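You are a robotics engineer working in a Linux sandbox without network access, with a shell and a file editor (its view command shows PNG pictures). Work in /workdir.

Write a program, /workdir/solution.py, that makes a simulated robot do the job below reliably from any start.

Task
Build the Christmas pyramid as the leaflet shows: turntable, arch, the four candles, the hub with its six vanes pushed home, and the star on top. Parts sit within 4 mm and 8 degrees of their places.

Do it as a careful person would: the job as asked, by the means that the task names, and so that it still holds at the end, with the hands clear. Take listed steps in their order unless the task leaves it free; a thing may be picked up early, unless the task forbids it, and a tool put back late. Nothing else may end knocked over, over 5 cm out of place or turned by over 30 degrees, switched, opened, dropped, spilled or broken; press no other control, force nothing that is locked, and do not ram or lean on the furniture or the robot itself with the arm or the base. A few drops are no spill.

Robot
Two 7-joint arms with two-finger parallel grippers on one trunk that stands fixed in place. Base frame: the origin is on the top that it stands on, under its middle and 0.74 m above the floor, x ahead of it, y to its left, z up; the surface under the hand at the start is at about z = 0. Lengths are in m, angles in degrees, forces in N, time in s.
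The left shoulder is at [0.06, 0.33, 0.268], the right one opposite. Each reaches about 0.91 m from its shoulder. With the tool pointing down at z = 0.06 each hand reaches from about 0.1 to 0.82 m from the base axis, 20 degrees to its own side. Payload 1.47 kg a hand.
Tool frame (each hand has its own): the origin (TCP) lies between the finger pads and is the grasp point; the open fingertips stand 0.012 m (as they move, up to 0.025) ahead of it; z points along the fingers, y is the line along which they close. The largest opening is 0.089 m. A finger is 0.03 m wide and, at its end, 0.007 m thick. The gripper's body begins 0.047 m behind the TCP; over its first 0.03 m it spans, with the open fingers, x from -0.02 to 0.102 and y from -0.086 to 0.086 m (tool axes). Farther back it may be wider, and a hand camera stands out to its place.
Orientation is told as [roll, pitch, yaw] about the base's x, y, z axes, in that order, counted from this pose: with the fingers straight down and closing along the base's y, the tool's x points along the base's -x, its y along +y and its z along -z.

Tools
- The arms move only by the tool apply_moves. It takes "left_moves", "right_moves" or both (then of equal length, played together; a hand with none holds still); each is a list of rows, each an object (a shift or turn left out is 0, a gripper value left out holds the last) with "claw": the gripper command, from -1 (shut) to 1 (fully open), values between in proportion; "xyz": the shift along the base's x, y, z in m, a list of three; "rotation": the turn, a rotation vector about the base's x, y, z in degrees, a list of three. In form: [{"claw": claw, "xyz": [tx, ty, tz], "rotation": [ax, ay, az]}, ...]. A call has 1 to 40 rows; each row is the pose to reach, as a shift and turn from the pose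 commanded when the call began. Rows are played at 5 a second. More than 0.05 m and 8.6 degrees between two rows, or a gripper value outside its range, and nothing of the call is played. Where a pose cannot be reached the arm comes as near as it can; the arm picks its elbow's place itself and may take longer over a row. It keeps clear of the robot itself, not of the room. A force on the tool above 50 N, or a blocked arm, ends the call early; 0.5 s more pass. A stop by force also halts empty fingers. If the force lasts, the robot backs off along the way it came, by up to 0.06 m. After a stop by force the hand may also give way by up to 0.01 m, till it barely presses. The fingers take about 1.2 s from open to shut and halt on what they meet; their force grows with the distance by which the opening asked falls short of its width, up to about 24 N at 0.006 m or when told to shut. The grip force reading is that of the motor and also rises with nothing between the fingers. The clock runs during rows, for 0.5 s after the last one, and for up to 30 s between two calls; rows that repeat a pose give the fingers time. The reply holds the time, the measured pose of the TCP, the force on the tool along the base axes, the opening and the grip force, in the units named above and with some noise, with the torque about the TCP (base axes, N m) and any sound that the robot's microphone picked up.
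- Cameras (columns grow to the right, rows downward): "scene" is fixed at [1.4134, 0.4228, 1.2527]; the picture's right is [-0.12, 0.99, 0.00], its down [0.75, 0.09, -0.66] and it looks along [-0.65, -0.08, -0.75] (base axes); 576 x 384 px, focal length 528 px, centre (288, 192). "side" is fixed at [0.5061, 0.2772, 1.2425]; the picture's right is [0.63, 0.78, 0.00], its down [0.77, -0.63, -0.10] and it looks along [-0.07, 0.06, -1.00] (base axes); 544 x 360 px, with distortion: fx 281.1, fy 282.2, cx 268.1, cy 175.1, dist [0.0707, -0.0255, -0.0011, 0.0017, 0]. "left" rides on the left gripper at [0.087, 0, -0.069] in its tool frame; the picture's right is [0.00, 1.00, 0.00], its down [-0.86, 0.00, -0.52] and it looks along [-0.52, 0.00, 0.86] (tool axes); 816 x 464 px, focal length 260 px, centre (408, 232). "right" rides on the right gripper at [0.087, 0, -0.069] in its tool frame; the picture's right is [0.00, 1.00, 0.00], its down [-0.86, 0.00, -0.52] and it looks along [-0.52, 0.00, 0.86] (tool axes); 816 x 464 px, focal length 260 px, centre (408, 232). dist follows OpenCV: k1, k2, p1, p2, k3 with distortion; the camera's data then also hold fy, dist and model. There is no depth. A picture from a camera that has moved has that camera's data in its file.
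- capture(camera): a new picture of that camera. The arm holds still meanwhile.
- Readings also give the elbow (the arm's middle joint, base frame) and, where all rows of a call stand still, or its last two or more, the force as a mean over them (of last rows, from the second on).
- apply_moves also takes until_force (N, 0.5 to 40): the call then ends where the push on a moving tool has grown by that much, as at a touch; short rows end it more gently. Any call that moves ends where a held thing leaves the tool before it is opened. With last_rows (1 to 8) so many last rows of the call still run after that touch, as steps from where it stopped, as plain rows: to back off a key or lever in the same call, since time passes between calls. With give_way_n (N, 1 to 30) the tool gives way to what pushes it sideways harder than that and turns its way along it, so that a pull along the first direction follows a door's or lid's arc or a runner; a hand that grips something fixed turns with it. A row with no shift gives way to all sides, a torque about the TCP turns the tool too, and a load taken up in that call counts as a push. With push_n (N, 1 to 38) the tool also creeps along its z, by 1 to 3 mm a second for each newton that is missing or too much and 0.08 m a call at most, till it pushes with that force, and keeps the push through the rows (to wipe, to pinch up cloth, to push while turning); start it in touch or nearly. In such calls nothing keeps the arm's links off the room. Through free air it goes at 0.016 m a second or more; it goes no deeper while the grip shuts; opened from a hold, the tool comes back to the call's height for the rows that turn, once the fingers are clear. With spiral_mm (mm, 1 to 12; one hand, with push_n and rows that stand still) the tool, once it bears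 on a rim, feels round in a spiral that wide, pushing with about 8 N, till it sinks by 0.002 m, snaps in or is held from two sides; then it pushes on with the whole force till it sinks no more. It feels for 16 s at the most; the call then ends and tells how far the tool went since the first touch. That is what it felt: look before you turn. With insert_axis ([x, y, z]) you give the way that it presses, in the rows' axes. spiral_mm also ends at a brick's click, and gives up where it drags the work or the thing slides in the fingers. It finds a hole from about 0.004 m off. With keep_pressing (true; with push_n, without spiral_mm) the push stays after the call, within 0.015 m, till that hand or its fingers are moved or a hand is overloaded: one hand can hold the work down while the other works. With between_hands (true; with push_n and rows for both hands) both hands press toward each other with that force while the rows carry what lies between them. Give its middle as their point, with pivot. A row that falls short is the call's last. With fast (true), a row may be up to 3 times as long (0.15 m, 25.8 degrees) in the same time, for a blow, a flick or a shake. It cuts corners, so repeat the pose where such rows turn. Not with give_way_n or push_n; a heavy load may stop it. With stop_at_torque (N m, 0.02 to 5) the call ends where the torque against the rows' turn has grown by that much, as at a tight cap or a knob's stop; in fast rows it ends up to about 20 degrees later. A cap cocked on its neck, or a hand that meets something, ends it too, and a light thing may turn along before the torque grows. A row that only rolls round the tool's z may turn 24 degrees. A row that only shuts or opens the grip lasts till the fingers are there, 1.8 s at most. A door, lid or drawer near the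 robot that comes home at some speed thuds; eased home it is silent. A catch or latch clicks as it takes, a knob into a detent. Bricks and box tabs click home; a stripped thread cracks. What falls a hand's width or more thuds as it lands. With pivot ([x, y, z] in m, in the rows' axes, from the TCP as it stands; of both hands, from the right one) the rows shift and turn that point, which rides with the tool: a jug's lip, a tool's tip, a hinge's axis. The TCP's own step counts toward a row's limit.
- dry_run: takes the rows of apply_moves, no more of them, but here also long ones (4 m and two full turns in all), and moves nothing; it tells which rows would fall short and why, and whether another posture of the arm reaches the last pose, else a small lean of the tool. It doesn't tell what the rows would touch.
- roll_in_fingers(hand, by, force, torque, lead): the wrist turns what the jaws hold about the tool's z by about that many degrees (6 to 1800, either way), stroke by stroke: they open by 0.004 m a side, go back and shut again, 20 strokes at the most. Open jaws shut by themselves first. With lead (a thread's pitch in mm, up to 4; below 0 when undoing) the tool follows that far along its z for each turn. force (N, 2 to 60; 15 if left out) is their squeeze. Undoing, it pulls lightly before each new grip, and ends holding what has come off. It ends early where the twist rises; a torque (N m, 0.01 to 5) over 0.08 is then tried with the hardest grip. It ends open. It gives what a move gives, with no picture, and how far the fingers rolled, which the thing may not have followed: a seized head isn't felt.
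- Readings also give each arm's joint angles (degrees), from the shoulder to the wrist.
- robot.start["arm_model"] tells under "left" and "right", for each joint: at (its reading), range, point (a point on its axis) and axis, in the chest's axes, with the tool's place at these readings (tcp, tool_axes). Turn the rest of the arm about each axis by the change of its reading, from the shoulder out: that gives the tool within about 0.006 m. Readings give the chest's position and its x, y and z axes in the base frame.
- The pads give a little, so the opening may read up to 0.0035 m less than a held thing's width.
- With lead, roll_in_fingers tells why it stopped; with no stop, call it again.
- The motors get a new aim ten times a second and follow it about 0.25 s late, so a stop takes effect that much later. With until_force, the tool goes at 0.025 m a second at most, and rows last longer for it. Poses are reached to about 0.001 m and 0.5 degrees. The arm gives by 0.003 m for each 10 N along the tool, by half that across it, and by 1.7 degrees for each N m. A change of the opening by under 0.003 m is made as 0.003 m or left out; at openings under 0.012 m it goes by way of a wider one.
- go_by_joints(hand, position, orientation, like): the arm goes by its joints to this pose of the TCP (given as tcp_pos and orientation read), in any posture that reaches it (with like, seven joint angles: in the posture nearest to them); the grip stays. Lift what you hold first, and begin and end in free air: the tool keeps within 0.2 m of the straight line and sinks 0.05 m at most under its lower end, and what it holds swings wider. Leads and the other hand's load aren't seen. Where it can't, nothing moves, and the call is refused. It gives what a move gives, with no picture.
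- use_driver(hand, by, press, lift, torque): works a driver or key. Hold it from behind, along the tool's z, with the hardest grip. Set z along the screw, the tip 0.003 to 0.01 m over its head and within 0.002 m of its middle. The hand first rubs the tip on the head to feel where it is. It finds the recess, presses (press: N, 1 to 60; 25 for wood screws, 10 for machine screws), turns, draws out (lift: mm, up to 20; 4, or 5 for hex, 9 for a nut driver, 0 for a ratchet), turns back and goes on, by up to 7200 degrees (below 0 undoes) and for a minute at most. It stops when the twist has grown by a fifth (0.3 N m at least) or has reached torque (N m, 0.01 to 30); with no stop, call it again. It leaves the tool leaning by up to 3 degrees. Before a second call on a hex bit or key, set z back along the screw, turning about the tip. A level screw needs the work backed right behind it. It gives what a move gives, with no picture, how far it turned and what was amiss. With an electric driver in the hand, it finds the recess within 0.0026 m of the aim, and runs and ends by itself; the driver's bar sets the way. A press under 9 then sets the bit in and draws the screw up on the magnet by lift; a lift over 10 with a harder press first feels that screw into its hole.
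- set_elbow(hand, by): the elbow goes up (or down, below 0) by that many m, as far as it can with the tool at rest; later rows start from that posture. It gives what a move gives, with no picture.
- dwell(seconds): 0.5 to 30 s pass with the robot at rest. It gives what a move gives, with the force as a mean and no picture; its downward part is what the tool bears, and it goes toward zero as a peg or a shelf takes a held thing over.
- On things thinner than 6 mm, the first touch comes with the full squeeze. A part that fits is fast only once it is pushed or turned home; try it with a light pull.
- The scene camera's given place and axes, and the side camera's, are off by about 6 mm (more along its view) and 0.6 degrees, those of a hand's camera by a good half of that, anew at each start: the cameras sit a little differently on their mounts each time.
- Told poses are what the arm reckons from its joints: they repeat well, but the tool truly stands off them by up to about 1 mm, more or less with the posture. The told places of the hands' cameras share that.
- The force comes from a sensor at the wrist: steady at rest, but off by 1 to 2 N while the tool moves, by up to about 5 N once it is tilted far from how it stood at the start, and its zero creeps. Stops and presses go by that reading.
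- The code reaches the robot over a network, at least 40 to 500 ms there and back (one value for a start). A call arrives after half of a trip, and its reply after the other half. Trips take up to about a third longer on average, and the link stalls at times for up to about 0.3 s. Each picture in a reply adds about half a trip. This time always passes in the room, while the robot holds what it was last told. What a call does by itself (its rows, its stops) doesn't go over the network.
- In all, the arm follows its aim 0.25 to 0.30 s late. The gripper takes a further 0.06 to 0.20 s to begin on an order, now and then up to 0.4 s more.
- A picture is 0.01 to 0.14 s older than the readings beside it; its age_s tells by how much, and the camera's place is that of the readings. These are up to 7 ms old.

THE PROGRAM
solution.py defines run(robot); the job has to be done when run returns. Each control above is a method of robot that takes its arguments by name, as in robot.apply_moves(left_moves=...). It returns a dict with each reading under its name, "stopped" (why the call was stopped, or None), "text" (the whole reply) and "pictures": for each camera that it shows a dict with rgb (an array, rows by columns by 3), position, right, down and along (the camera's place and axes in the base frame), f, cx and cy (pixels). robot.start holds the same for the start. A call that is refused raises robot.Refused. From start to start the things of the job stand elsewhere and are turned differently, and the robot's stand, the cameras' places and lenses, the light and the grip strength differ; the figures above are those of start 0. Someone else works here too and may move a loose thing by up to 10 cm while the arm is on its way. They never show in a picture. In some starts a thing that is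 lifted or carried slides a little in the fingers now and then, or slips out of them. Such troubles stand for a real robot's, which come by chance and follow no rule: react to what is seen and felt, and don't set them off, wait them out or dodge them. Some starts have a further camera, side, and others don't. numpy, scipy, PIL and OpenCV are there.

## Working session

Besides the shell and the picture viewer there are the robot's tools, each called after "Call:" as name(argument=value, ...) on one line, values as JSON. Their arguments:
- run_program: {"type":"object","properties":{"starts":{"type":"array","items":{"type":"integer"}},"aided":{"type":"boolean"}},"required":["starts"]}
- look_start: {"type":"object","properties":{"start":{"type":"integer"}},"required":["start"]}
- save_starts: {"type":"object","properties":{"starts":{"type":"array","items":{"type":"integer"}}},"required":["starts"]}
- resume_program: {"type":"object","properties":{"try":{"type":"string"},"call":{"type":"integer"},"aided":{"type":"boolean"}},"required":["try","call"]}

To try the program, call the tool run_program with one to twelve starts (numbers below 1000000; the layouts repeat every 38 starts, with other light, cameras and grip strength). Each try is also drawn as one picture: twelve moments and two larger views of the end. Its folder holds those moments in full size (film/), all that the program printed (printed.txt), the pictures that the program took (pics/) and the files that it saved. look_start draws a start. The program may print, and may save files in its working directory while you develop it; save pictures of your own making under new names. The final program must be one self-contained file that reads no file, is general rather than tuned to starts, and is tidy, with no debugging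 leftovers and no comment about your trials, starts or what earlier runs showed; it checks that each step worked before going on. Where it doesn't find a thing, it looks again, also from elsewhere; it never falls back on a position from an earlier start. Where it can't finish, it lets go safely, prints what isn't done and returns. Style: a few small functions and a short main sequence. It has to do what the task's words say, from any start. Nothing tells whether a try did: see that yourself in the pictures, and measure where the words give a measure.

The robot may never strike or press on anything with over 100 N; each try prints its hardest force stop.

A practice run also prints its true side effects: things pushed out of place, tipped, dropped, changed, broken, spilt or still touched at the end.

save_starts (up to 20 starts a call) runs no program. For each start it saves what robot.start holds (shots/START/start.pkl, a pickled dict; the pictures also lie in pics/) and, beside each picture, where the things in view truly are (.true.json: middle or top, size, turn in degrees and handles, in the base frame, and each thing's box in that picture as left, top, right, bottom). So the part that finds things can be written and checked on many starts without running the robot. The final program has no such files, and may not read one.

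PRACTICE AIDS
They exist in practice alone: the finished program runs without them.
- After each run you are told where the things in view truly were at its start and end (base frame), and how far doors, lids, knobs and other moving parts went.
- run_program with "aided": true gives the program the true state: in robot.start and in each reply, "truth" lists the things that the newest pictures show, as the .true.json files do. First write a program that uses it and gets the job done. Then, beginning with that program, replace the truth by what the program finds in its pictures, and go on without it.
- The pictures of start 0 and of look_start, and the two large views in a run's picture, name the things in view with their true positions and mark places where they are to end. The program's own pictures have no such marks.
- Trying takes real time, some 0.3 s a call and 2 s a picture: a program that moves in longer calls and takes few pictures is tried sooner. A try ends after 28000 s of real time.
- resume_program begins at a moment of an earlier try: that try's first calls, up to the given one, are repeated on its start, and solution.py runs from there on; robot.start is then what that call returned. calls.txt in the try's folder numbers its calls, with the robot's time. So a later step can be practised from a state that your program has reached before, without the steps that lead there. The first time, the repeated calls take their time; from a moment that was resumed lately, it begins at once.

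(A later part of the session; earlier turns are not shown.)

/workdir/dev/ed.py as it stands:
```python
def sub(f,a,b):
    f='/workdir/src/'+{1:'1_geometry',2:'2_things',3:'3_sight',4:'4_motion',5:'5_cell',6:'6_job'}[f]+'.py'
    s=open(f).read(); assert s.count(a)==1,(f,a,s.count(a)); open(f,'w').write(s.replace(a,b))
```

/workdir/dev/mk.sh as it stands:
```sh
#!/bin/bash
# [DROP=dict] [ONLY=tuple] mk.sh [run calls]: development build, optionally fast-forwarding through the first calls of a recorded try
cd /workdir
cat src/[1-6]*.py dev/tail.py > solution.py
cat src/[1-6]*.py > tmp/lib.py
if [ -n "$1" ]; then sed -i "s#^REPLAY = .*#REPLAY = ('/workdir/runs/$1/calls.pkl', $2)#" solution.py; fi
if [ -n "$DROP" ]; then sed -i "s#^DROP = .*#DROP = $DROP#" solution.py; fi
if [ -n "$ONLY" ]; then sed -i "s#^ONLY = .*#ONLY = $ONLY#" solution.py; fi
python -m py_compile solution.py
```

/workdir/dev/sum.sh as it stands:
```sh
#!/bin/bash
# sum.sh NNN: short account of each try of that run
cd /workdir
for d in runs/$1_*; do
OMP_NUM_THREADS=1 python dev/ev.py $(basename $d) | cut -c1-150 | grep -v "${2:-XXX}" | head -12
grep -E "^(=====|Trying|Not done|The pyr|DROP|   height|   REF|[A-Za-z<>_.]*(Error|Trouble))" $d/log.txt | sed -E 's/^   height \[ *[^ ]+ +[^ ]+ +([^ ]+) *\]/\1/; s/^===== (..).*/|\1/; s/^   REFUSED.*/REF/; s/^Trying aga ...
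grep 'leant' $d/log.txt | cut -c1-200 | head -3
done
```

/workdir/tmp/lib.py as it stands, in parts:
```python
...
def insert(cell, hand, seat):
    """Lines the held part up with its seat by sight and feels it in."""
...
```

```bash
cd /workdir; export OMP_NUM_THREADS=1; grep -n -A42 "Trying again" runs/038_start406/log.txt | cut -c1-200 | head -60; python dev/finds.py -v cases/038_start406_09_vane.pkl
```

```text
482:Trying again, as the vane slipped out of the fingers.
483-   [335 1486s/3.6] apply_m right t=656.7 [400.3 238.7 241.6] [0.4, -3.4, -138.0] F [-0.2, 0.5, 0.4] w 76.4  
484-   [336 1488s/2.6] apply_m right t=658.6 [400.2 237.2 262.8] [0.4, -3.3, -138.0] F [-0.5, 0.3, 0.4] w 76.4  right hand out of reach, approached as far as the arm can: row 6 (row 6: the arm is stre
485-   [337 1491s/2.9] go_by_j right t=661.1 [ 369.6 -385.   540.9] [0.0, 0.0, 152.9] F [-0.3, 0.3, 0.5] w 76.4 [ -9 -16  -1  80   0 117  17] 
486-   [338 1493s/2.0] go_by_j right t=662.7 [ 369.7 -384.6  390.6] [0.0, -0.1, 152.8] F [-0.3, 0.4, 0.4] w 76.4 [ -9 -30  -1 118   0  92  18] 
487-   [339 1495s/1.8] go_by_j left t=664.2 [638.9 298.7 390.7] [-0.1, -0.3, 46.2] F [-0.1, -0.1, 0.3] w 0.0 [   2   26    1   55   -1   99 -130] 
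488-   [340 1496s/1.4] go_by_j left t=665.4 [638.6 298.  319.9] [0.2, -0.1, 46.2] F [0.4, -0.2, -0.1] w 0.0 [   2   21    2   74   -1   85 -130] 
489-   [341 1499s/2.2] apply_m left t=667.5 [638.5 298.6 320. ] [0.1, -0.1, 46.2] F [0.3, -0.1, 0.2] w 88.9  
490-   [342 1500s/1.6] capture left
491-   [343 1508s/7.2] go_by_j left t=673.8 [636.8 383.3 320. ] [-0.1, 0.0, -44.0] F [0.4, -0.1, 0.0] w 88.9 [ -5  21   0  74   0  85 131] 
492-   [344 1509s/1.7] capture left
493-   [345 1512s/2.7] go_by_j left t=676.1 [317.4 510.5 390.5] [0.1, 0.0, -25.1] F [0.6, -0.2, 0.2] w 88.9 [-35 -30   0 118   0  92 120] 
494-   [346 1514s/2.0] go_by_j left t=678.0 [450.3 399.9 319.6] [0.1, 0.0, -10.1] F [0.4, 0.0, 0.1] w 88.9 [-70 -27  48 118  20  82 142] 
495-   [347 1516s/1.7] capture left
496-   [348 1519s/2.7] go_by_j left t=680.7 [480.1 340.1 320.4] [0.1, 0.0, -100.0] F [0.5, 0.0, 0.1] w 88.9 [ -2 -12   0 114   0  78  79] 
497-   [349 1520s/1.7] capture left
498-      maybe [686.55 328.48  55.15] 6 229 0.59
499-      maybe [686.95 328.43  55.4 ] 5 224 0.61
500-      maybe [687.27 328.26  54.93] 5 224 0.62
501-      maybe [686.95 328.39  54.95] 5 227 0.59
502-      maybe [686.84 328.47  54.93] 6 226 0.6
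503-      maybe [686.64 328.49  55.53] 6 229 0.6
504-      maybe [689.2  325.33  55.  ] 0 231 0.59
505-      maybe [686.64 328.56  55.28] 6 228 0.6
506-      maybe [689.18 325.34  55.  ] 0 231 0.59
507-find vane [685.95 331.84  12.1 ] -139.3 37 4
508-   see vane 0.62 [685.9 331.8  12.1] y-139.3 t5.1 e[ 1.3 -1.7 -0.1]
509-   [350 1538s/9.9] go_by_j left t=691.3 [319.  509.8 390.9] [0.1, 0.1, -66.6] F [0.3, 0.0, 0.1] w 88.9 [-35 -30   0 118   0  92  79] 
510-{-15: 9999, 0: 9999, 15: 286, 30: 226, 45: 156, 60: 137, 75: 209, 90: 9999}
511-   [351 1545s/4.7] go_by_j right t=695.8 [398.6 235.9 270.9] [0.0, 0.0, -138.2] F [-0.4, 0.4, 0.4] w 76.4 [59 44  1 47 -1 89 18] 
512-   [352 1547s/1.6] capture right
513-   see hub 0.80 [399.1 237.3 198.3] y71.8 t3.5 e[-0.6  0.3  0.3] | turntable 0.67 [399.1 238.4  22.1] y47.3 t0.7 e[-1.6  0.4  0. ] | base 0.74 [398.8 238.6   0.2] y44.9 t0.1 e[-1.2  1.6  0.7]
514-   [353 1550s/2.6] apply_m right t=698.3 [399.4 237.7 254. ] [-0.1, 0.1, -138.3] F [-0.5, 0.5, 0.4] w 76.4  
515-   [354 1553s/2.7] apply_m right t=701.0 [399.1 237.4 241. ] [-0.1, 0.1, -138.3] F [-0.5, 0.5, 0.4] w 76.4  
516-   [355 1557s/4.3] apply_m right t=703.0 [399.1 237.3 241.1] [-0.1, 0.1, -138.3] F [-0.4, 0.4, 0.5] w 55.9  
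517-   [356 1561s/4.3] apply_m right t=704.3 [401.  238.9 241.1] [1.0, -3.1, -145.2] F [-0.3, 0.4, 0.3] w 55.9  
518-===== vane
519-choose vane left 372 pitch 10 grip 1 pad [ 0.   14.94] 109
520-   [357 1576s/12.1] apply_m left t=708.9 [317.7 510.5 390.5] [0.1, 0.1, -66.6] F [0.4, -0.1, 0.4] w 52.1  
521-   [358 1587s/10.7] go_by_j left t=711.8 [685.  461.7 354.9] [-26.8, 10.4, 152.7] F [1.3, 0.6, -0.2] w 52.1 [-45  18  46  87 -36  61 -15] 
522-   [359 1591s/4.7] go_by_j left t=713.3 [687.9 329.2 158. ] [0.2, -9.9, 130.7] F [0.5, -0.5, -0.2] w 52.1 [-22  49  42  67 -36  84 -31] 
523-   [360 1593s/2.0] capture left
524-   see vane 0.58 [685.6 333.   12.7] y-139.2 t5.4 e[ 0.9 -0.9  0.5] | vane rack 0.69 [667.4 351.9   0.8] y-139.4 t0.3 e[ 0.4 -0.1 -0.2]
      maybe [686.9 328.5  55.8] 6 229 0.59
      maybe [688.  328.2  55.9] 5 223 0.61
      maybe [687.5 328.3  55.8] 5 225 0.62
      maybe [687.3 328.4  55.6] 6 226 0.6
      maybe [689.8 325.2  55. ] 0 225 0.62
      maybe [687.1 328.5  55.9] 6 228 0.61
      maybe [689.8 325.3  55. ] 0 225 0.62
      maybe [689.8 325.3  55. ] 0 225 0.62
      maybe [689.8 325.3  55. ] 0 225 0.62
find vane [689.8 325.3  12. ] 39.9 38 4
038_start406_09_vane [686. 330.  55.] 96 4:7s err [ 3.8 -4.7  0. ] tilt 0 low 12.0  support 0.64 
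```

```bash
cd /workdir; export OMP_NUM_THREADS=1; cat > tmp/e5.py <<'E'
import sys; sys.path.insert(0,'/workdir/dev')
from ed import sub
sub(5,'''            found.append((scores.sum() - needed * max(len(scores), 40), len(found), thing.parent, thing.local))
''','''            merit = scores.sum() - needed * max(len(scores), 40)
            found.append((merit * (1.5 if thing.holder else 1), len(found), thing.parent, thing.local))
''')
sub(5,'''"""Places a lost thing where the views show it best. Tells if they do."""''','''"""Places a lost thing where the views show it best, rather in a socket than beside it. Tells if they do."""''')
E
python tmp/e5.py; dev/mk.sh; python dev/finds.py cases/038*; awk 'length>120' src/*.py | grep -v DEV
```

```text
038_start384_09_arch [156.  82.  94.] 0 4:8s err [-0.3 -0.9 -0.3] tilt 0 low 11.5 socket support 0.69 
038_start384_10_hub [411. -12.  19.] 0 4:7s err [-0.4 -0.4  0. ] tilt 0 low 0.0  support 0.82 
038_start384_11_hub [542. 403.  28.] 90 4:8s err [-1.1 -0.6  0. ] tilt 90 low 0.0  support 0.76 
038_start406_09_vane [686. 330.  55.] 96 4:6s err [ 1.5 -1.6  0.6] tilt 5 low 12.5 socket support 0.69 
```

```bash
cd /workdir; dev/mk.sh; (nohup sh -c 'for i in $(seq 1 1500); do free -m | awk "/Mem/{print \$7}"; sleep 2; done' > tmp/avail.txt 2>/dev/null &) ; echo ok
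```

```text
ok
```

Call:
run_program(starts=[388,390,391,392,393,394,395,396,397,398,399,400], aided=true)

```text
start 388: the program ran to its end; ended at 763 s after 419 calls; force stops 0; side effects: none; picture: runs/039_start388/film.png
truly, at the start (base frame, m): pyramid turntable middle [0.169, -0.054, 0.098], turned 71.0 degrees; pyramid arch middle [0.164, 0.148, 0.094], turned 41.0 degrees; pyramid hub middle [0.324, 0.006, 0.019], turned 23.0 degrees; pyramid star middle [0.392, 0.064, 0.026], turned 124.0 degrees; pyramid vane middle [0.606, 0.328, 0.055], turned -50.0 degrees; pyramid vane middle [0.652, 0.366, 0.055], turned -50.0 degrees; pyramid vane middle [0.698, 0.405, 0.055], turned -50.0 degrees; pyramid vane middle [0.574, 0.366, 0.055], turned -50.0 degrees; pyramid vane middle [0.62, 0.405, 0.055], turned -50.0 degrees; pyramid vane middle [0.666, 0.443, 0.055], turned -50.0 degrees; pyramid candle middle [0.436, 0.435, 0.049], turned 46.0 degrees; pyramid candle middle [0.465, 0.465, 0.049], turned 46.0 degrees; pyramid candle middle [0.495, 0.495, 0.049], turned 46.0 degrees; pyramid candle middle [0.524, 0.526, 0.049], turned 46.0 degrees; leaflet middle [0.402, 0.662, 0.133], turned 45.0 degrees; candle block middle [0.48, 0.48, 0.012], turned 46.0 degrees
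truly, at the end (base frame, m): pyramid turntable middle [0.399, 0.237, 0.12], turned -15.0 degrees; pyramid arch middle [0.4, 0.236, 0.102], turned 45.0 degrees; pyramid hub middle [0.4, 0.237, 0.217], turned 15.0 degrees; pyramid star middle [0.4, 0.237, 0.25], turned 135.0 degrees; pyramid vane middle [0.454, 0.251, 0.212], turned 14.0 degrees; pyramid vane middle [0.439, 0.197, 0.212], turned -46.0 degrees; pyramid vane middle [0.385, 0.182, 0.212], turned -106.0 degrees; pyramid vane middle [0.345, 0.222, 0.212], turned -166.0 degrees; pyramid vane middle [0.36, 0.277, 0.212], turned 134.0 degrees; pyramid vane middle [0.414, 0.291, 0.212], turned 74.0 degrees; pyramid candle middle [0.4, 0.318, 0.057], turned 105.0 degrees; pyramid candle middle [0.4, 0.156, 0.057], turned -75.0 degrees; pyramid candle middle [0.48, 0.237, 0.057], turned -15.0 degrees; pyramid candle middle [0.318, 0.236, 0.057], turned 166.0 degrees; leaflet middle [0.402, 0.662, 0.133], turned 45.0 degrees; candle block middle [0.48, 0.481, 0.012], turned 46.0 degrees

start 390: the program ran to its end; ended at 799 s after 440 calls; force stops 0; side effects: none; picture: runs/039_start390/film.png
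truly, at the start (base frame, m): pyramid turntable middle [0.153, 0.219, 0.098], turned 59.0 degrees; pyramid arch middle [0.183, 0.118, 0.094], turned 44.0 degrees; pyramid hub middle [0.322, -0.014, 0.019], turned 64.0 degrees; pyramid star middle [0.254, -0.111, 0.026], turned 172.0 degrees; pyramid vane middle [0.637, 0.342, 0.055], turned -65.0 degrees; pyramid vane middle [0.691, 0.368, 0.055], turned -65.0 degrees; pyramid vane middle [0.746, 0.393, 0.055], turned -65.0 degrees; pyramid vane middle [0.616, 0.387, 0.055], turned -65.0 degrees; pyramid vane middle [0.67, 0.413, 0.055], turned -65.0 degrees; pyramid vane middle [0.724, 0.438, 0.055], turned -65.0 degrees; pyramid candle middle [0.49, 0.375, 0.049], turned 53.0 degrees; pyramid candle middle [0.516, 0.409, 0.049], turned 53.0 degrees; pyramid candle middle [0.541, 0.443, 0.049], turned 53.0 degrees; pyramid candle middle [0.566, 0.476, 0.049], turned 53.0 degrees; leaflet middle [0.467, 0.656, 0.133], turned 55.0 degrees; parts board middle [0.214, 0.086, 0.015], turned 44.0 degrees
truly, at the end (base frame, m): pyramid turntable middle [0.4, 0.237, 0.12], turned 166.0 degrees; pyramid arch middle [0.4, 0.237, 0.102], turned 45.0 degrees; pyramid hub middle [0.4, 0.237, 0.217], turned 66.0 degrees; pyramid star middle [0.401, 0.237, 0.25], turned -174.0 degrees; pyramid vane middle [0.423, 0.288, 0.212], turned 65.0 degrees; pyramid vane middle [0.367, 0.283, 0.212], turned 125.0 degrees; pyramid vane middle [0.344, 0.231, 0.212], turned -175.0 degrees; pyramid vane middle [0.376, 0.186, 0.212], turned -115.0 degrees; pyramid vane middle [0.432, 0.191, 0.212], turned -55.0 degrees; pyramid vane middle [0.456, 0.242, 0.212], turned 5.0 degrees; pyramid candle middle [0.4, 0.318, 0.057], turned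 105.0 degrees; pyramid candle middle [0.4, 0.156, 0.057], turned -75.0 degrees; pyramid candle middle [0.481, 0.237, 0.057], turned -15.0 degrees; pyramid candle middle [0.319, 0.237, 0.057], turned 162.0 degrees; leaflet middle [0.467, 0.656, 0.133], turned 55.0 degrees; candle block middle [0.528, 0.426, 0.012], turned 53.0 degrees

start 391: the program ran to its end; ended at 788 s after 411 calls; force stops 0; side effects: none; picture: runs/039_start391/film.png
truly, at the start (base frame, m): pyramid turntable middle [0.524, 0.122, 0.098], turned -134.0 degrees; pyramid arch middle [0.107, 0.109, 0.094], turned 61.0 degrees; pyramid hub middle [0.299, 0.024, 0.019], turned 58.0 degrees; pyramid star middle [0.27, -0.11, 0.026], turned 102.0 degrees; pyramid vane middle [0.7, 0.304, 0.055], turned -28.0 degrees; pyramid vane middle [0.729, 0.357, 0.055], turned -28.0 degrees; pyramid vane middle [0.757, 0.41, 0.055], turned -28.0 degrees; pyramid vane middle [0.656, 0.328, 0.055], turned -28.0 degrees; pyramid vane middle [0.685, 0.38, 0.055], turned -28.0 degrees; pyramid vane middle [0.713, 0.433, 0.055], turned -28.0 degrees; pyramid candle middle [0.528, 0.408, 0.049], turned 72.0 degrees; pyramid candle middle [0.542, 0.448, 0.049], turned 72.0 degrees; pyramid candle middle [0.555, 0.488, 0.049], turned 72.0 degrees; pyramid candle middle [0.568, 0.527, 0.049], turned 72.0 degrees; leaflet middle [0.335, 0.6, 0.133], turned 31.0 degrees; candle block middle [0.548, 0.468, 0.012], turned 72.0 degrees
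truly, at the end (base frame, m): pyramid turntable middle [0.4, 0.237, 0.12], turned -132.0 degrees; pyramid arch middle [0.399, 0.236, 0.102], turned 45.0 degrees; pyramid hub middle [0.4, 0.237, 0.217], turned 17.0 degrees; pyramid star middle [0.4, 0.237, 0.25], turned -163.0 degrees; pyramid vane middle [0.454, 0.253, 0.212], turned 16.0 degrees; pyramid vane middle [0.44, 0.198, 0.212], turned -44.0 degrees; pyramid vane middle [0.386, 0.183, 0.212], turned -104.0 degrees; pyramid vane middle [0.346, 0.222, 0.212], turned -164.0 degrees; pyramid vane middle [0.359, 0.276, 0.212], turned 136.0 degrees; pyramid vane middle [0.413, 0.292, 0.212], turned 76.0 degrees; pyramid candle middle [0.48, 0.237, 0.057], turned 135.0 degrees; pyramid candle middle [0.4, 0.155, 0.057], turned -15.0 degrees; pyramid candle middle [0.399, 0.318, 0.057], turned 165.0 degrees; pyramid candle middle [0.318, 0.237, 0.057], turned 75.0 degrees; leaflet middle [0.335, 0.6, 0.133], turned 31.0 degrees; candle block middle [0.548, 0.468, 0.012], turned 72.0 degrees

start 392: the program ran to its end; ended at 778 s after 441 calls; force stops 0; side effects: none; picture: runs/039_start392/film.png
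truly, at the start (base frame, m): pyramid turntable middle [0.251, 0.068, 0.11], turned -108.0 degrees; pyramid arch middle [0.153, 0.086, 0.094], turned 54.0 degrees; pyramid hub middle [0.464, 0.053, 0.019], turned 28.0 degrees; pyramid star middle [0.127, 0.158, 0.026], turned 136.0 degrees; pyramid vane middle [0.67, 0.253, 0.055], turned -19.0 degrees; pyramid vane middle [0.689, 0.31, 0.055], turned -19.0 degrees; pyramid vane middle [0.708, 0.366, 0.055], turned -19.0 degrees; pyramid vane middle [0.622, 0.269, 0.055], turned -19.0 degrees; pyramid vane middle [0.642, 0.326, 0.055], turned -19.0 degrees; pyramid vane middle [0.661, 0.383, 0.055], turned -19.0 degrees; pyramid candle middle [0.545, 0.413, 0.049], turned 58.0 degrees; pyramid candle middle [0.567, 0.448, 0.049], turned 58.0 degrees; pyramid candle middle [0.59, 0.484, 0.049], turned 58.0 degrees; pyramid candle middle [0.612, 0.519, 0.049], turned 58.0 degrees; leaflet middle [0.369, 0.653, 0.133], turned 61.0 degrees; pyramid base middle [0.4, 0.237, 0.019], turned 45.0 degrees
truly, at the end (base frame, m): pyramid turntable middle [0.4, 0.236, 0.12], turned -101.0 degrees; pyramid arch middle [0.399, 0.236, 0.102], turned 45.0 degrees; pyramid hub middle [0.399, 0.237, 0.217], turned -41.0 degrees; pyramid star middle [0.399, 0.236, 0.25], turned 19.0 degrees; pyramid vane middle [0.41, 0.292, 0.212], turned 78.0 degrees; pyramid vane middle [0.357, 0.274, 0.212], turned 138.0 degrees; pyramid vane middle [0.346, 0.219, 0.212], turned -162.0 degrees; pyramid vane middle [0.388, 0.181, 0.212], turned -102.0 degrees; pyramid vane middle [0.442, 0.199, 0.212], turned -42.0 degrees; pyramid vane middle [0.453, 0.255, 0.212], turned 18.0 degrees; pyramid candle middle [0.4, 0.318, 0.057], turned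 105.0 degrees; pyramid candle middle [0.4, 0.156, 0.057], turned -75.0 degrees; pyramid candle middle [0.48, 0.237, 0.057], turned -15.0 degrees; pyramid candle middle [0.318, 0.237, 0.057], turned 165.0 degrees; leaflet middle [0.369, 0.653, 0.133], turned 61.0 degrees

start 393: the program ran to its end; ended at 1320 s after 643 calls; force stops 0; side effects: none; picture: runs/039_start393/film.png
truly, at the start (base frame, m): pyramid turntable middle [0.233, -0.139, 0.098], turned 42.0 degrees; pyramid arch middle [0.16, 0.091, 0.094], turned 58.0 degrees; pyramid hub middle [0.381, -0.022, 0.019], turned 55.0 degrees; pyramid star middle [0.502, 0.13, 0.026], turned -119.0 degrees; pyramid vane middle [0.604, 0.282, 0.055], turned -37.0 degrees; pyramid vane middle [0.64, 0.33, 0.055], turned -37.0 degrees; pyramid vane middle [0.676, 0.378, 0.055], turned -37.0 degrees; pyramid vane middle [0.564, 0.312, 0.055], turned -37.0 degrees; pyramid vane middle [0.6, 0.36, 0.055], turned -37.0 degrees; pyramid vane middle [0.636, 0.408, 0.055], turned -37.0 degrees; pyramid candle middle [0.51, 0.465, 0.049], turned 24.0 degrees; pyramid candle middle [0.548, 0.482, 0.049], turned 24.0 degrees; pyramid candle middle [0.586, 0.5, 0.049], turned 24.0 degrees; pyramid candle middle [0.625, 0.517, 0.049], turned 24.0 degrees; leaflet middle [0.323, 0.59, 0.133], turned 61.0 degrees; candle block middle [0.567, 0.491, 0.012], turned 24.0 degrees
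truly, at the end (base frame, m): pyramid turntable middle [0.4, 0.237, 0.12], turned 109.0 degrees; pyramid arch middle [0.399, 0.236, 0.102], turned 45.0 degrees; pyramid hub middle [0.4, 0.237, 0.217], turned 30.0 degrees; pyramid star middle [0.4, 0.237, 0.25], turned -90.0 degrees; pyramid vane middle [0.448, 0.265, 0.212], turned 29.0 degrees; pyramid vane middle [0.448, 0.208, 0.212], turned -31.0 degrees; pyramid vane middle [0.399, 0.181, 0.212], turned -91.0 degrees; pyramid vane middle [0.351, 0.209, 0.212], turned -151.0 degrees; pyramid vane middle [0.4, 0.293, 0.211], turned 89.0 degrees; pyramid vane middle [0.351, 0.265, 0.212], turned 149.0 degrees; pyramid candle middle [0.48, 0.237, 0.057], turned 105.0 degrees; pyramid candle middle [0.399, 0.156, 0.057], turned -15.0 degrees; pyramid candle middle [0.399, 0.318, 0.057], turned 167.0 degrees; pyramid candle middle [0.318, 0.237, 0.057], turned 15.0 degrees; leaflet middle [0.323, 0.59, 0.133], turned 61.0 degrees

start 394: the program ran to its end; ended at 1811 s after 858 calls; force stops 0; side effects: none; picture: runs/039_start394/film.png
truly, at the start (base frame, m): pyramid turntable middle [0.096, 0.178, 0.098], turned -114.0 degrees; pyramid arch middle [0.152, 0.122, 0.094], turned 73.0 degrees; pyramid hub middle [0.327, -0.006, 0.019], turned 25.0 degrees; pyramid star middle [0.606, 0.18, 0.026], turned -159.0 degrees; pyramid vane middle [0.679, 0.293, 0.055], turned -55.0 degrees; pyramid vane middle [0.729, 0.327, 0.055], turned -55.0 degrees; pyramid vane middle [0.778, 0.361, 0.055], turned -55.0 degrees; pyramid vane middle [0.651, 0.334, 0.055], turned -55.0 degrees; pyramid vane middle [0.7, 0.368, 0.055], turned -55.0 degrees; pyramid vane middle [0.75, 0.402,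 0.055], turned -55.0 degrees; pyramid candle middle [0.527, 0.376, 0.049], turned 37.0 degrees; pyramid candle middle [0.561, 0.401, 0.049], turned 37.0 degrees; pyramid candle middle [0.594, 0.426, 0.049], turned 37.0 degrees; pyramid candle middle [0.628, 0.451, 0.049], turned 37.0 degrees; pyramid base middle [0.4, 0.237, 0.019], turned 45.0 degrees; parts board middle [0.195, 0.108, 0.015], turned 73.0 degrees
truly, at the end (base frame, m): pyramid turntable middle [0.399, 0.237, 0.12], turned 21.0 degrees; pyramid arch middle [0.399, 0.236, 0.102], turned 45.0 degrees; pyramid hub middle [0.399, 0.237, 0.217], turned 20.0 degrees; pyramid star middle [0.399, 0.237, 0.25], turned -100.0 degrees; pyramid vane middle [0.357, 0.274, 0.212], turned 139.0 degrees; pyramid vane middle [0.346, 0.218, 0.212], turned -161.0 degrees; pyramid vane middle [0.389, 0.182, 0.212], turned -101.0 degrees; pyramid vane middle [0.442, 0.2, 0.212], turned -41.0 degrees; pyramid vane middle [0.452, 0.256, 0.212], turned 19.0 degrees; pyramid vane middle [0.41, 0.292, 0.212], turned 79.0 degrees; pyramid candle middle [0.4, 0.156, 0.057], turned -45.0 degrees; pyramid candle middle [0.48, 0.237, 0.057], turned -15.0 degrees; pyramid candle middle [0.4, 0.317, 0.057], turned 168.0 degrees; pyramid candle middle [0.318, 0.237, 0.057], turned 15.0 degrees; leaflet middle [0.538, 0.691, 0.133], turned 35.0 degrees

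start 395: the program ran to its end; ended at 785 s after 416 calls; force stops 0; side effects: none; picture: runs/039_start395/film.png
truly, at the start (base frame, m): pyramid turntable middle [0.101, 0.138, 0.098], turned 69.0 degrees; pyramid arch middle [0.174, 0.103, 0.094], turned 53.0 degrees; pyramid hub middle [0.348, -0.05, 0.019], turned 40.0 degrees; pyramid star middle [0.263, -0.115, 0.026], turned -145.0 degrees; pyramid vane middle [0.68, 0.307, 0.055], turned -20.0 degrees; pyramid vane middle [0.7, 0.363, 0.055], turned -20.0 degrees; pyramid vane middle [0.721, 0.42, 0.055], turned -20.0 degrees; pyramid vane middle [0.633, 0.324, 0.055], turned -20.0 degrees; pyramid vane middle [0.653, 0.38, 0.055], turned -20.0 degrees; pyramid vane middle [0.674, 0.437, 0.055], turned -20.0 degrees; pyramid candle middle [0.512, 0.401, 0.049], turned 57.0 degrees; pyramid candle middle [0.535, 0.436, 0.049], turned 57.0 degrees; pyramid candle middle [0.559, 0.471, 0.049], turned 57.0 degrees; pyramid candle middle [0.582, 0.506, 0.049], turned 57.0 degrees; parts board middle [0.21, 0.076, 0.015], turned 53.0 degrees; pyramid base middle [0.4, 0.237, 0.019], turned 45.0 degrees
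truly, at the end (base frame, m): pyramid turntable middle [0.399, 0.236, 0.12], turned -133.0 degrees; pyramid arch middle [0.399, 0.236, 0.102], turned 45.0 degrees; pyramid hub middle [0.399, 0.237, 0.217], turned 6.0 degrees; pyramid star middle [0.399, 0.236, 0.25], turned -115.0 degrees; pyramid vane middle [0.456, 0.242, 0.212], turned 5.0 degrees; pyramid vane middle [0.432, 0.19, 0.212], turned -55.0 degrees; pyramid vane middle [0.376, 0.185, 0.212], turned -115.0 degrees; pyramid vane middle [0.343, 0.231, 0.212], turned -175.0 degrees; pyramid vane middle [0.367, 0.282, 0.212], turned 125.0 degrees; pyramid vane middle [0.423, 0.288, 0.212], turned 65.0 degrees; pyramid candle middle [0.4, 0.156, 0.057], turned -29.0 degrees; pyramid candle middle [0.48, 0.237, 0.057], turned -15.0 degrees; pyramid candle middle [0.4, 0.318, 0.057], turned 165.0 degrees; pyramid candle middle [0.318, 0.237, 0.057], turned 75.0 degrees; leaflet middle [0.478, 0.677, 0.133], turned 54.0 degrees

start 396: the program ran to its end; ended at 829 s after 413 calls; force stops 0; side effects: none; picture: runs/039_start396/film.png
truly, at the start (base frame, m): pyramid turntable middle [0.14, -0.016, 0.098], turned 143.0 degrees; pyramid arch middle [0.12, 0.128, 0.094], turned 31.0 degrees; pyramid hub middle [0.292, 0.004, 0.019], turned 44.0 degrees; pyramid star middle [0.486, 0.063, 0.026], turned 38.0 degrees; pyramid vane middle [0.599, 0.237, 0.055], turned -30.0 degrees; pyramid vane middle [0.629, 0.289, 0.055], turned -30.0 degrees; pyramid vane middle [0.66, 0.341, 0.055], turned -30.0 degrees; pyramid vane middle [0.556, 0.262, 0.055], turned -30.0 degrees; pyramid vane middle [0.586, 0.314, 0.055], turned -30.0 degrees; pyramid vane middle [0.616, 0.366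, 0.055], turned -30.0 degrees; pyramid candle middle [0.459, 0.367, 0.049], turned 72.0 degrees; pyramid candle middle [0.473, 0.406, 0.049], turned 72.0 degrees; pyramid candle middle [0.486, 0.446, 0.049], turned 72.0 degrees; pyramid candle middle [0.499, 0.486, 0.049], turned 72.0 degrees; pyramid base middle [0.364, 0.201, 0.019], turned 45.0 degrees; leaflet middle [0.308, 0.651, 0.133], turned 54.0 degrees
truly, at the end (base frame, m): pyramid turntable middle [0.364, 0.201, 0.12], turned 168.0 degrees; pyramid arch middle [0.364, 0.202, 0.102], turned 45.0 degrees; pyramid hub middle [0.364, 0.201, 0.217], turned 8.0 degrees; pyramid star middle [0.364, 0.201, 0.25], turned 68.0 degrees; pyramid vane middle [0.42, 0.209, 0.212], turned 7.0 degrees; pyramid vane middle [0.398, 0.157, 0.212], turned -53.0 degrees; pyramid vane middle [0.343, 0.149, 0.212], turned -113.0 degrees; pyramid vane middle [0.308, 0.194, 0.212], turned -173.0 degrees; pyramid vane middle [0.33, 0.246, 0.212], turned 127.0 degrees; pyramid vane middle [0.386, 0.253, 0.212], turned 67.0 degrees; pyramid candle middle [0.283, 0.201, 0.057], turned 75.0 degrees; pyramid candle middle [0.365, 0.283, 0.057], turned 165.0 degrees; pyramid candle middle [0.365, 0.12, 0.057], turned -15.0 degrees; pyramid candle middle [0.445, 0.201, 0.057], turned -15.0 degrees; leaflet middle [0.308, 0.651, 0.133], turned 54.0 degrees; candle block middle [0.479, 0.426, 0.012], turned 72.0 degrees

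start 397: the program ran to its end; ended at 934 s after 411 calls; force stops 0; side effects: none; picture: runs/039_start397/film.png
truly, at the start (base frame, m): pyramid turntable middle [0.206, -0.132, 0.098], turned -64.0 degrees; pyramid arch middle [0.153, 0.147, 0.094], turned 30.0 degrees; pyramid hub middle [0.377, 0.047, 0.019], turned 42.0 degrees; pyramid star middle [0.499, 0.135, 0.026], turned -134.0 degrees; pyramid vane middle [0.684, 0.293, 0.055], turned -20.0 degrees; pyramid vane middle [0.704, 0.35, 0.055], turned -20.0 degrees; pyramid vane middle [0.724, 0.406, 0.055], turned -20.0 degrees; pyramid vane middle [0.637, 0.31, 0.055], turned -20.0 degrees; pyramid vane middle [0.657, 0.366, 0.055], turned -20.0 degrees; pyramid vane middle [0.677, 0.423, 0.055], turned -20.0 degrees; pyramid candle middle [0.496, 0.424, 0.049], turned 31.0 degrees; pyramid candle middle [0.532, 0.445, 0.049], turned 31.0 degrees; pyramid candle middle [0.568, 0.466, 0.049], turned 31.0 degrees; pyramid candle middle [0.604, 0.488, 0.049], turned 31.0 degrees; candle block middle [0.55, 0.456, 0.012], turned 31.0 degrees; leaflet middle [0.558, 0.699, 0.133], turned 46.0 degrees
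truly, at the end (base frame, m): pyramid turntable middle [0.399, 0.236, 0.12], turned -13.0 degrees; pyramid arch middle [0.399, 0.236, 0.102], turned 45.0 degrees; pyramid hub middle [0.399, 0.237, 0.217], turned 60.0 degrees; pyramid star middle [0.399, 0.237, 0.25], turned 179.0 degrees; pyramid vane middle [0.428, 0.285, 0.212], turned 59.0 degrees; pyramid vane middle [0.372, 0.286, 0.212], turned 119.0 degrees; pyramid vane middle [0.343, 0.237, 0.212], turned 179.0 degrees; pyramid vane middle [0.371, 0.188, 0.212], turned -121.0 degrees; pyramid vane middle [0.427, 0.188, 0.212], turned -61.0 degrees; pyramid vane middle [0.456, 0.236, 0.212], turned -1.0 degrees; pyramid candle middle [0.481, 0.236, 0.057], turned 105.0 degrees; pyramid candle middle [0.4, 0.156, 0.057], turned -15.0 degrees; pyramid candle middle [0.399, 0.318, 0.057], turned 165.0 degrees; pyramid candle middle [0.318, 0.237, 0.057], turned 44.0 degrees; leaflet middle [0.558, 0.699, 0.133], turned 46.0 degrees

start 398: the program ran to its end; ended at 788 s after 408 calls; force stops 0; side effects: none; picture: runs/039_start398/film.png
truly, at the start (base frame, m): pyramid turntable middle [0.156, 0.214, 0.098], turned 137.0 degrees; pyramid arch middle [0.171, 0.069, 0.094], turned 32.0 degrees; pyramid hub middle [0.429, 0.014, 0.019], turned 44.0 degrees; pyramid star middle [0.344, -0.05, 0.026], turned -12.0 degrees; pyramid vane middle [0.597, 0.299, 0.055], turned -51.0 degrees; pyramid vane middle [0.644, 0.336, 0.055], turned -51.0 degrees; pyramid vane middle [0.69, 0.374, 0.055], turned -51.0 degrees; pyramid vane middle [0.566, 0.338, 0.055], turned -51.0 degrees; pyramid vane middle [0.612, 0.375, 0.055], turned -51.0 degrees; pyramid vane middle [0.659,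 0.413, 0.055], turned -51.0 degrees; pyramid candle middle [0.514, 0.425, 0.049], turned 49.0 degrees; pyramid candle middle [0.542, 0.456, 0.049], turned 49.0 degrees; pyramid candle middle [0.569, 0.488, 0.049], turned 49.0 degrees; pyramid candle middle [0.597, 0.52, 0.049], turned 49.0 degrees; leaflet middle [0.422, 0.621, 0.133], turned 34.0 degrees; pyramid base middle [0.4, 0.237, 0.019], turned 45.0 degrees
truly, at the end (base frame, m): pyramid turntable middle [0.4, 0.237, 0.12], turned -134.0 degrees; pyramid arch middle [0.399, 0.237, 0.102], turned 45.0 degrees; pyramid hub middle [0.4, 0.237, 0.217], turned 5.0 degrees; pyramid star middle [0.4, 0.237, 0.25], turned 6.0 degrees; pyramid vane middle [0.456, 0.241, 0.212], turned 4.0 degrees; pyramid vane middle [0.432, 0.191, 0.212], turned -56.0 degrees; pyramid vane middle [0.376, 0.186, 0.212], turned -116.0 degrees; pyramid vane middle [0.344, 0.232, 0.212], turned -176.0 degrees; pyramid vane middle [0.368, 0.283, 0.212], turned 124.0 degrees; pyramid vane middle [0.424, 0.288, 0.212], turned 64.0 degrees; pyramid candle middle [0.319, 0.237, 0.057], turned 45.0 degrees; pyramid candle middle [0.4, 0.318, 0.057], turned 168.0 degrees; pyramid candle middle [0.4, 0.156, 0.057], turned -15.0 degrees; pyramid candle middle [0.481, 0.236, 0.057], turned 102.0 degrees; leaflet middle [0.422, 0.621, 0.133], turned 34.0 degrees

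start 399: the program ran to its end; ended at 1101 s after 505 calls; force stops 0; side effects: pyramid star on the floor; picture: runs/039_start399/film.png
truly, at the start (base frame, m): pyramid turntable middle [0.202, 0.104, 0.112], turned 39.0 degrees; pyramid arch middle [0.152, 0.166, 0.094], turned 39.0 degrees; pyramid hub middle [0.383, -0.002, 0.019], turned 58.0 degrees; pyramid star middle [0.29, -0.114, 0.026], turned 83.0 degrees; pyramid vane middle [0.689, 0.319, 0.055], turned -31.0 degrees; pyramid vane middle [0.72, 0.371, 0.055], turned -31.0 degrees; pyramid vane middle [0.751, 0.422, 0.055], turned -31.0 degrees; pyramid vane middle [0.646, 0.345, 0.055], turned -31.0 degrees; pyramid vane middle [0.677, 0.397, 0.055], turned -31.0 degrees; pyramid vane middle [0.709, 0.448, 0.055], turned -31.0 degrees; pyramid candle middle [0.486, 0.363, 0.049], turned 68.0 degrees; pyramid candle middle [0.502, 0.402, 0.049], turned 68.0 degrees; pyramid candle middle [0.518, 0.441, 0.049], turned 68.0 degrees; pyramid candle middle [0.534, 0.48, 0.049], turned 68.0 degrees; leaflet middle [0.357, 0.639, 0.133], turned 39.0 degrees; candle block middle [0.51, 0.421, 0.012], turned 68.0 degrees
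truly, at the end (base frame, m): pyramid turntable middle [0.399, 0.236, 0.12], turned 47.0 degrees; pyramid arch middle [0.399, 0.236, 0.102], turned 45.0 degrees; pyramid hub middle [0.399, 0.236, 0.217], turned 30.0 degrees; pyramid star middle [0.524, -0.471, -0.734], turned 158.0 degrees; pyramid vane middle [0.4, 0.292, 0.212], turned 89.0 degrees; pyramid vane middle [0.448, 0.264, 0.212], turned 29.0 degrees; pyramid vane middle [0.448, 0.207, 0.212], turned -31.0 degrees; pyramid vane middle [0.399, 0.18, 0.212], turned -91.0 degrees; pyramid vane middle [0.35, 0.209, 0.212], turned -151.0 degrees; pyramid vane middle [0.351, 0.265, 0.212], turned 149.0 degrees; pyramid candle middle [0.318, 0.236, 0.057], turned -165.0 degrees; pyramid candle middle [0.481, 0.237, 0.057], turned -15.0 degrees; pyramid candle middle [0.4, 0.155, 0.057], turned -75.0 degrees; pyramid candle middle [0.399, 0.317, 0.057], turned 105.0 degrees; leaflet middle [0.357, 0.639, 0.133], turned 39.0 degrees; candle block middle [0.51, 0.421, 0.012], turned 68.0 degrees

start 400: the program ran to its end; ended at 774 s after 415 calls; force stops 0; side effects: none; picture: runs/039_start400/film.png
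truly, at the start (base frame, m): pyramid turntable middle [0.129, 0.181, 0.098], turned 169.0 degrees; pyramid arch middle [0.204, 0.089, 0.094], turned 44.0 degrees; pyramid hub middle [0.394, 0.004, 0.019], turned 27.0 degrees; pyramid star middle [0.106, -0.072, 0.026], turned -84.0 degrees; pyramid vane middle [0.68, 0.276, 0.055], turned -44.0 degrees; pyramid vane middle [0.722, 0.32, 0.055], turned -44.0 degrees; pyramid vane middle [0.763, 0.363, 0.055], turned -44.0 degrees; pyramid vane middle [0.644, 0.311, 0.055], turned -44.0 degrees; pyramid vane middle [0.686, 0.354, 0.055], turned -44.0 degrees; pyramid vane middle [0.727, 0.398, 0.055], turned -44.0 degrees; pyramid candle middle [0.543, 0.358, 0.049], turned 80.0 degrees; pyramid candle middle [0.55, 0.399, 0.049], turned 80.0 degrees; pyramid candle middle [0.558, 0.441, 0.049], turned 80.0 degrees; pyramid candle middle [0.566, 0.482, 0.049], turned 80.0 degrees; leaflet middle [0.411, 0.628, 0.133], turned 58.0 degrees; pyramid base middle [0.4, 0.237, 0.019], turned 45.0 degrees
truly, at the end (base frame, m): pyramid turntable middle [0.4, 0.237, 0.12], turned -161.0 degrees; pyramid arch middle [0.4, 0.236, 0.102], turned 45.0 degrees; pyramid hub middle [0.4, 0.237, 0.217], turned 10.0 degrees; pyramid star middle [0.399, 0.236, 0.25], turned 10.0 degrees; pyramid vane middle [0.419, 0.289, 0.212], turned 69.0 degrees; pyramid vane middle [0.364, 0.28, 0.212], turned 129.0 degrees; pyramid vane middle [0.344, 0.227, 0.212], turned -171.0 degrees; pyramid vane middle [0.38, 0.184, 0.212], turned -111.0 degrees; pyramid vane middle [0.436, 0.193, 0.212], turned -51.0 degrees; pyramid vane middle [0.455, 0.246, 0.212], turned 9.0 degrees; pyramid candle middle [0.318, 0.237, 0.057], turned 75.0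 degrees; pyramid candle middle [0.399, 0.318, 0.057], turned -75.0 degrees; pyramid candle middle [0.4, 0.156, 0.057], turned 105.0 degrees; pyramid candle middle [0.48, 0.237, 0.057], turned 135.0 degrees; leaflet middle [0.411, 0.628, 0.133], turned 58.0 degrees
```

```bash
cd /workdir; sort -n tmp/avail.txt | head -1; pkill -f "seq 1 1500"; dev/sum.sh 039
```

```text
791
== 039_start388
  vane radii [55.8 55.9 57.  57.  56.6 55.8]
|tu 0.5 |ar -0.0 |ca 0.5 |ca 11.7 0.0 |ca -0.1 |ca -0.3 |hu -0.6 |va 0.9 |va 0.9 |va 0.9 |va 0.9 |va 1.1 |va 16.2 0.8 |st 0.0 The pyramid is built. 

== 039_start390
  [187] hub moved [322. -14.  19.] -> [377.  -5.  20.] yaw 73.0
  [188] hub moved [377.  -5.  20.] -> [385.  -3.  19.] yaw 81.0
  [189] hub moved [385.  -3.  19.] -> [407.   2.  19.] yaw 77.0
  [392] left vane in hand [-0.2  0.1 34.1] -> [-3.5 -0.6 35. ] tilt 145 go_by_joints tcp [453.1 356.3 210. ]
  vane radii [55.9 56.6 56.3 56.4 56.  56.2]
|tu -0. |ar !hand did not get to the arch. |ar 2.5 2.4 |ca 0.3 |ca 12.5 12.7 0.5 |ca 12.6 0.5 |ca -0.1 |hu !hub gone. |hu -0.2 |va -0.9 |va -0.6 |va -0.8 |va -0.4 |va -0.7 |va -0.6 |st -0.3 The pyramid is built. 

== 039_start391
  vane radii [56.3 55.9 55.8 56.  56.6 56.5]
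|tu -0.2 |ar -0.1 |ca -0.1 |ca -0.6 |ca -0.7 |ca -0.9 |hu -0.3 |va 1.3 |va 1.0 |va 0.7 |va 1.3 |va 1.5 |va 0.8 |st 0.0 The pyramid is built. 

== 039_start392
  vane radii [56.1 56.  56.  57.1 57.4 56.9]
|tu 0.1 |ar 0.4 |ca -0.0 |ca -0.0 |ca 0.7 |ca -0.1 |hu -0.2 |va 0.4 |va -0.0 |va 0.1 |va 0.0 |va 15.4 15.1 15.6 15.1 15.2 0.3 |va 0.1 |st 0.2 The pyramid is built. 

== 039_start393
  [178] left hub in hand [-0.2 -0.2  7.2] -> [-0.7  0.4 11. ] tilt 0 go_by_joints tcp [386.4 239.5 331. ]
  [247] left vane in hand [-0.2 -0.4 34.5] -> [-5.2  0.6 34.9] tilt 144 apply_moves tcp [419.4 344.9 214.4]
  [387] left vane in hand [-0.5 -0.2 34.4] -> [-5.3 -0.4 60.3] tilt 91 apply_moves tcp [597.6 362.2 129.3]
  [472] left vane in hand [-5.3 -0.4 60.3] -> [-8.4  0.2 61.7] tilt 136 go_by_joints tcp [366.5 433.3 282.3]
  [491] left EMPTY at [599.4 363.9 125.4] apply_moves t 960.4
  [530] left vane in hand [-0.2  0.5 34.6] -> [-0.2  0.5 54.7] tilt 90 apply_moves tcp [633.2 409.5 129.7]
  vane radii [55.6 56.1 56.  56.4 56.  56.4]
|tu -0.5 |ar -0.5 |ca -0.5 |ca -0.5 |ca 0.5 |ca -0.2 |hu -0.3 |va REF 0.7 |va 2.5 0.0 !hub gone. |va 0.6 |va REF 15.2 15.4 15.1 0.6 |va 39.8 39.6 38.6 37.4 39.0 38.2 38.6 37.2 39.4 39.6 !vane does not go in. |va !vane did not come between the fingers. |va 0.7 |va !vane could not be taken from where it was. |va 0.1 |st 0.1 The pyramid is built. 

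== 039_start394
  [134] left candle in hand [-0.4  0.1 26.3] -> [ 0.3  0.5 28.8] tilt 1 go_by_joints tcp [397.4 318.8 122.8]
  [213] left EMPTY at [311.1 519.  390.6] go_by_joints t 406.0
  [273] left vane in hand [ 1.6  0.2 33.2] -> [-0.4  1.4 33.6] tilt 145 capture tcp [444.2 359.3 214.8]
  [275] left vane in hand [-0.4  1.4 33.6] -> [ 1.2  0.  32.9] tilt 145 apply_moves tcp [439.5 337.5 212.4]
  [397] left EMPTY at [317.8 509.9 391.1] apply_moves t 768.9
  [744] leaflet moved [530. 709. 133.] -> [538. 691. 133.] yaw 35.0
  vane radii [56.  56.3 55.9 56.7 56.3 56.1]
|tu -0.3 |ar 0.6 |ca -0.5 |ca 0.1 |ca 0.1 |ca -1.0 |hu -0.3 |va !vane slipped out of the fingers. |va 0.9 |va 0.8 |va 0.8 |va 0.3 |va 0.9 |va !vane could not be taken from where it was. |va !left arm finds no way. |va !left arm finds no way. |va !left arm finds no way. |va !left arm finds no way. |va !left arm finds no way. |va !left arm finds no way. |va !left arm finds no way. |va !left arm finds no way. |va !left arm finds no way. |va !vane did not come between the fingers. |va !vane did not come between the fingers. |va !vane could not be taken from where it was. |va 0.9 |st -0.3 The pyramid is built. 

   [806 3905s/14.2] apply_m left t=1719.8 [742.7 535.5  26.1] [0.0, 50.0, -179.8] F [-0.2, 0.1, 3.0] w 51.5  the left forearm leant on something, up to 4 N | stopped in row 28 (left hand): the force o
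   [807 3910s/4.7] apply_m left t=1721.8 [741.6 535.6  27.1] [-0.1, 50.2, -179.9] F [-1.5, 0.7, 3.3] w 41.8  the left forearm leant on something, up to 4 N
   [808 3917s/7.1] apply_m left t=1724.4 [741.9 534.7  65.4] [0.0, 50.2, -179.8] F [-0.8, 0.3, 1.7] w 41.8  the left forearm leant on something, up to 5 N
== 039_start395
  [55] right arch in hand [ 0.9 -0.3 85.4] -> [-4.9 -0.5 90. ] tilt 27 go_by_joints tcp [284.4  18.2 413.7]
  [56] right arch in hand [-4.9 -0.5 90. ] -> [-3.5 -0.3 95.5] tilt 3 go_by_joints tcp [400.6 238.4 261.5]
  [128] left candle in hand [-0.7  1.3 26.7] -> [-0.9 -0.9 26.9] tilt 1 go_by_joints tcp [399.6 319.6 122.9]
  [155] left candle in hand [-1.  -0.9 25.9] -> [ 0.8 -0.7 27.3] tilt 1 go_by_joints tcp [317.7 238.3 124.3]
  [179] left hub in hand [-0.9 -0.4  7.5] -> [ 0.2 -0.9 14.7] tilt 0 go_by_joints tcp [387.9 240.  330.7]
  [211] left vane in hand [-1.7  0.7 33.4] -> [ 0.1 -1.2 37.3] tilt 71 go_by_joints tcp [419.6 651.4 446.7]
  [218] left vane in hand [ 0.1 -1.2 37.3] -> [ 1.2 -0.2 39.4] tilt 143 apply_moves tcp [447.8 340.6 210. ]
  [243] left vane in hand [-2.3  0.9 33.9] -> [-0.3 -1.1 35.1] tilt 136 go_by_joints tcp [384.  429.6 294.6]
  [244] left vane in hand [-0.3 -1.1 35.1] -> [-6.6 -0.8 38.9] tilt 145 go_by_joints tcp [452.2 354.9 212.7]
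  [247] left vane in hand [-6.6 -0.8 38.9] -> [-10.   -0.7  38.6] tilt 145 apply_moves tcp [443.5 341.5 214.5]
  [277] left vane in hand [-1.5  0.2 33.4] -> [ 0.4 -0.5 34.7] tilt 145 go_by_joints tcp [453.1 353.7 212.8]
|tu -0.1 |ar 0.5 |ca 0.8 |ca 0.7 |ca 0.2 |ca -0.0 |hu -0.5 |va 2.4 0.2 |va 0.3 |va 0.1 |va -0.0 |va 0.2 |va -0.0 |st 0.1 The pyramid is built. 

== 039_start396
  [239] left vane in hand [-1.1  1.  32.7] -> [-0.8 -0.9 34.1] tilt 145 go_by_joints tcp [416.4 320.8 213.2]
  [364] left vane in hand [-1.   1.  33.5] -> [-1.  -1.  34.7] tilt 145 go_by_joints tcp [414.7 322.7 213.3]
  vane radii [56.6 55.6 56.1 56.4 56.4 56.5]
|tu 0.0 |ar 0.1 |ca -0.4 |ca 0.0 |ca -0.1 |ca -0.3 |hu -0.7 |va 1.3 |va 1.3 |va 1.1 |va REF 1.3 |va 1.5 |va 1.4 |st 0.1 The pyramid is built. 

== 039_start397
  vane radii [56.1 55.9 56.  56.4 56.4 57. ]
|tu -0.2 |ar 0.2 |ca 0.1 |ca 0.3 |ca -0.5 |ca -0.8 |hu -0.6 |va 0.2 |va 0.4 |va 0.1 |va 0.1 |va 0.2 |va 0.3 |st -0.5 The pyramid is built. 

== 039_start398
  [128] left candle in hand [-0.1 -0.4 26.8] -> [ 0.  -0.3 29.5] tilt 1 go_by_joints tcp [398.9 318.4 122.5]
  [272] left vane in hand [ 0.1  0.3 33.8] -> [-1.2 -0.1 40.1] tilt 130 go_by_joints tcp [394.  417.1 293. ]
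  [330] left vane in hand [-0.1 -0.2 34.4] -> [-0.5  0.3 37.4] tilt 90 apply_moves tcp [611.2 377.4 130.4]
  vane radii [56.1 56.  56.4 56.2 56.  56.4]
|tu -0.7 |ar -0.2 |ca 0.3 |ca 0.0 |ca -0.2 |ca -0.9 |hu -1.1 |va 0.7 |va 0.6 |va 0.9 |va 0.5 |va 0.2 |va 0.5 |st -0.3 The pyramid is built. 

== 039_start399
  [213] left EMPTY at [689.7 322.2 198.7] go_by_joints t 393.6
  [243] left vane in hand [-0.5  0.2 34.1] -> [ 0.1 -0.2 38.9] tilt 90 go_by_joints tcp [290.1 544.1 390.9]
  [455] left EMPTY at [426.3  60.9 261.5] go_by_joints t 876.2
  [455] star moved [ 290. -114.   26.] -> [ 582. -238. -614.] yaw 125.0
  [456] star moved [ 582. -238. -614.] -> [ 524. -471. -734.] yaw 158.0
  vane radii [56.  56.4 56.9 56.  55.9 56.1]
|tu 0.0 |ar -0.4 |ca -0.4 |ca 11.3 -0.2 |ca 0.1 |ca -0.7 |hu -0.4 |va !vane slipped out of the fingers. |va 0.2 |va -0.2 |va 0.3 |va 0.2 |va 0.1 |va !vane could not be taken from where it was. |va -1.1 |st !star slipped out of the fingers. Not done, as the star is not to be seen. Not in place: star. 

== 039_start400
  vane radii [55.4 56.1 56.9 56.6 56.9 55.7]
|tu -0.4 |ar -0.1 |ca 0.2 |ca 0.3 |ca -0.2 |ca 11.7 -0.3 |hu -0.1 |va 0.7 |va 0.7 |va 0.4 |va 0.5 |va 0.8 |va 0.8 |st -0.3 The pyramid is built. 
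```

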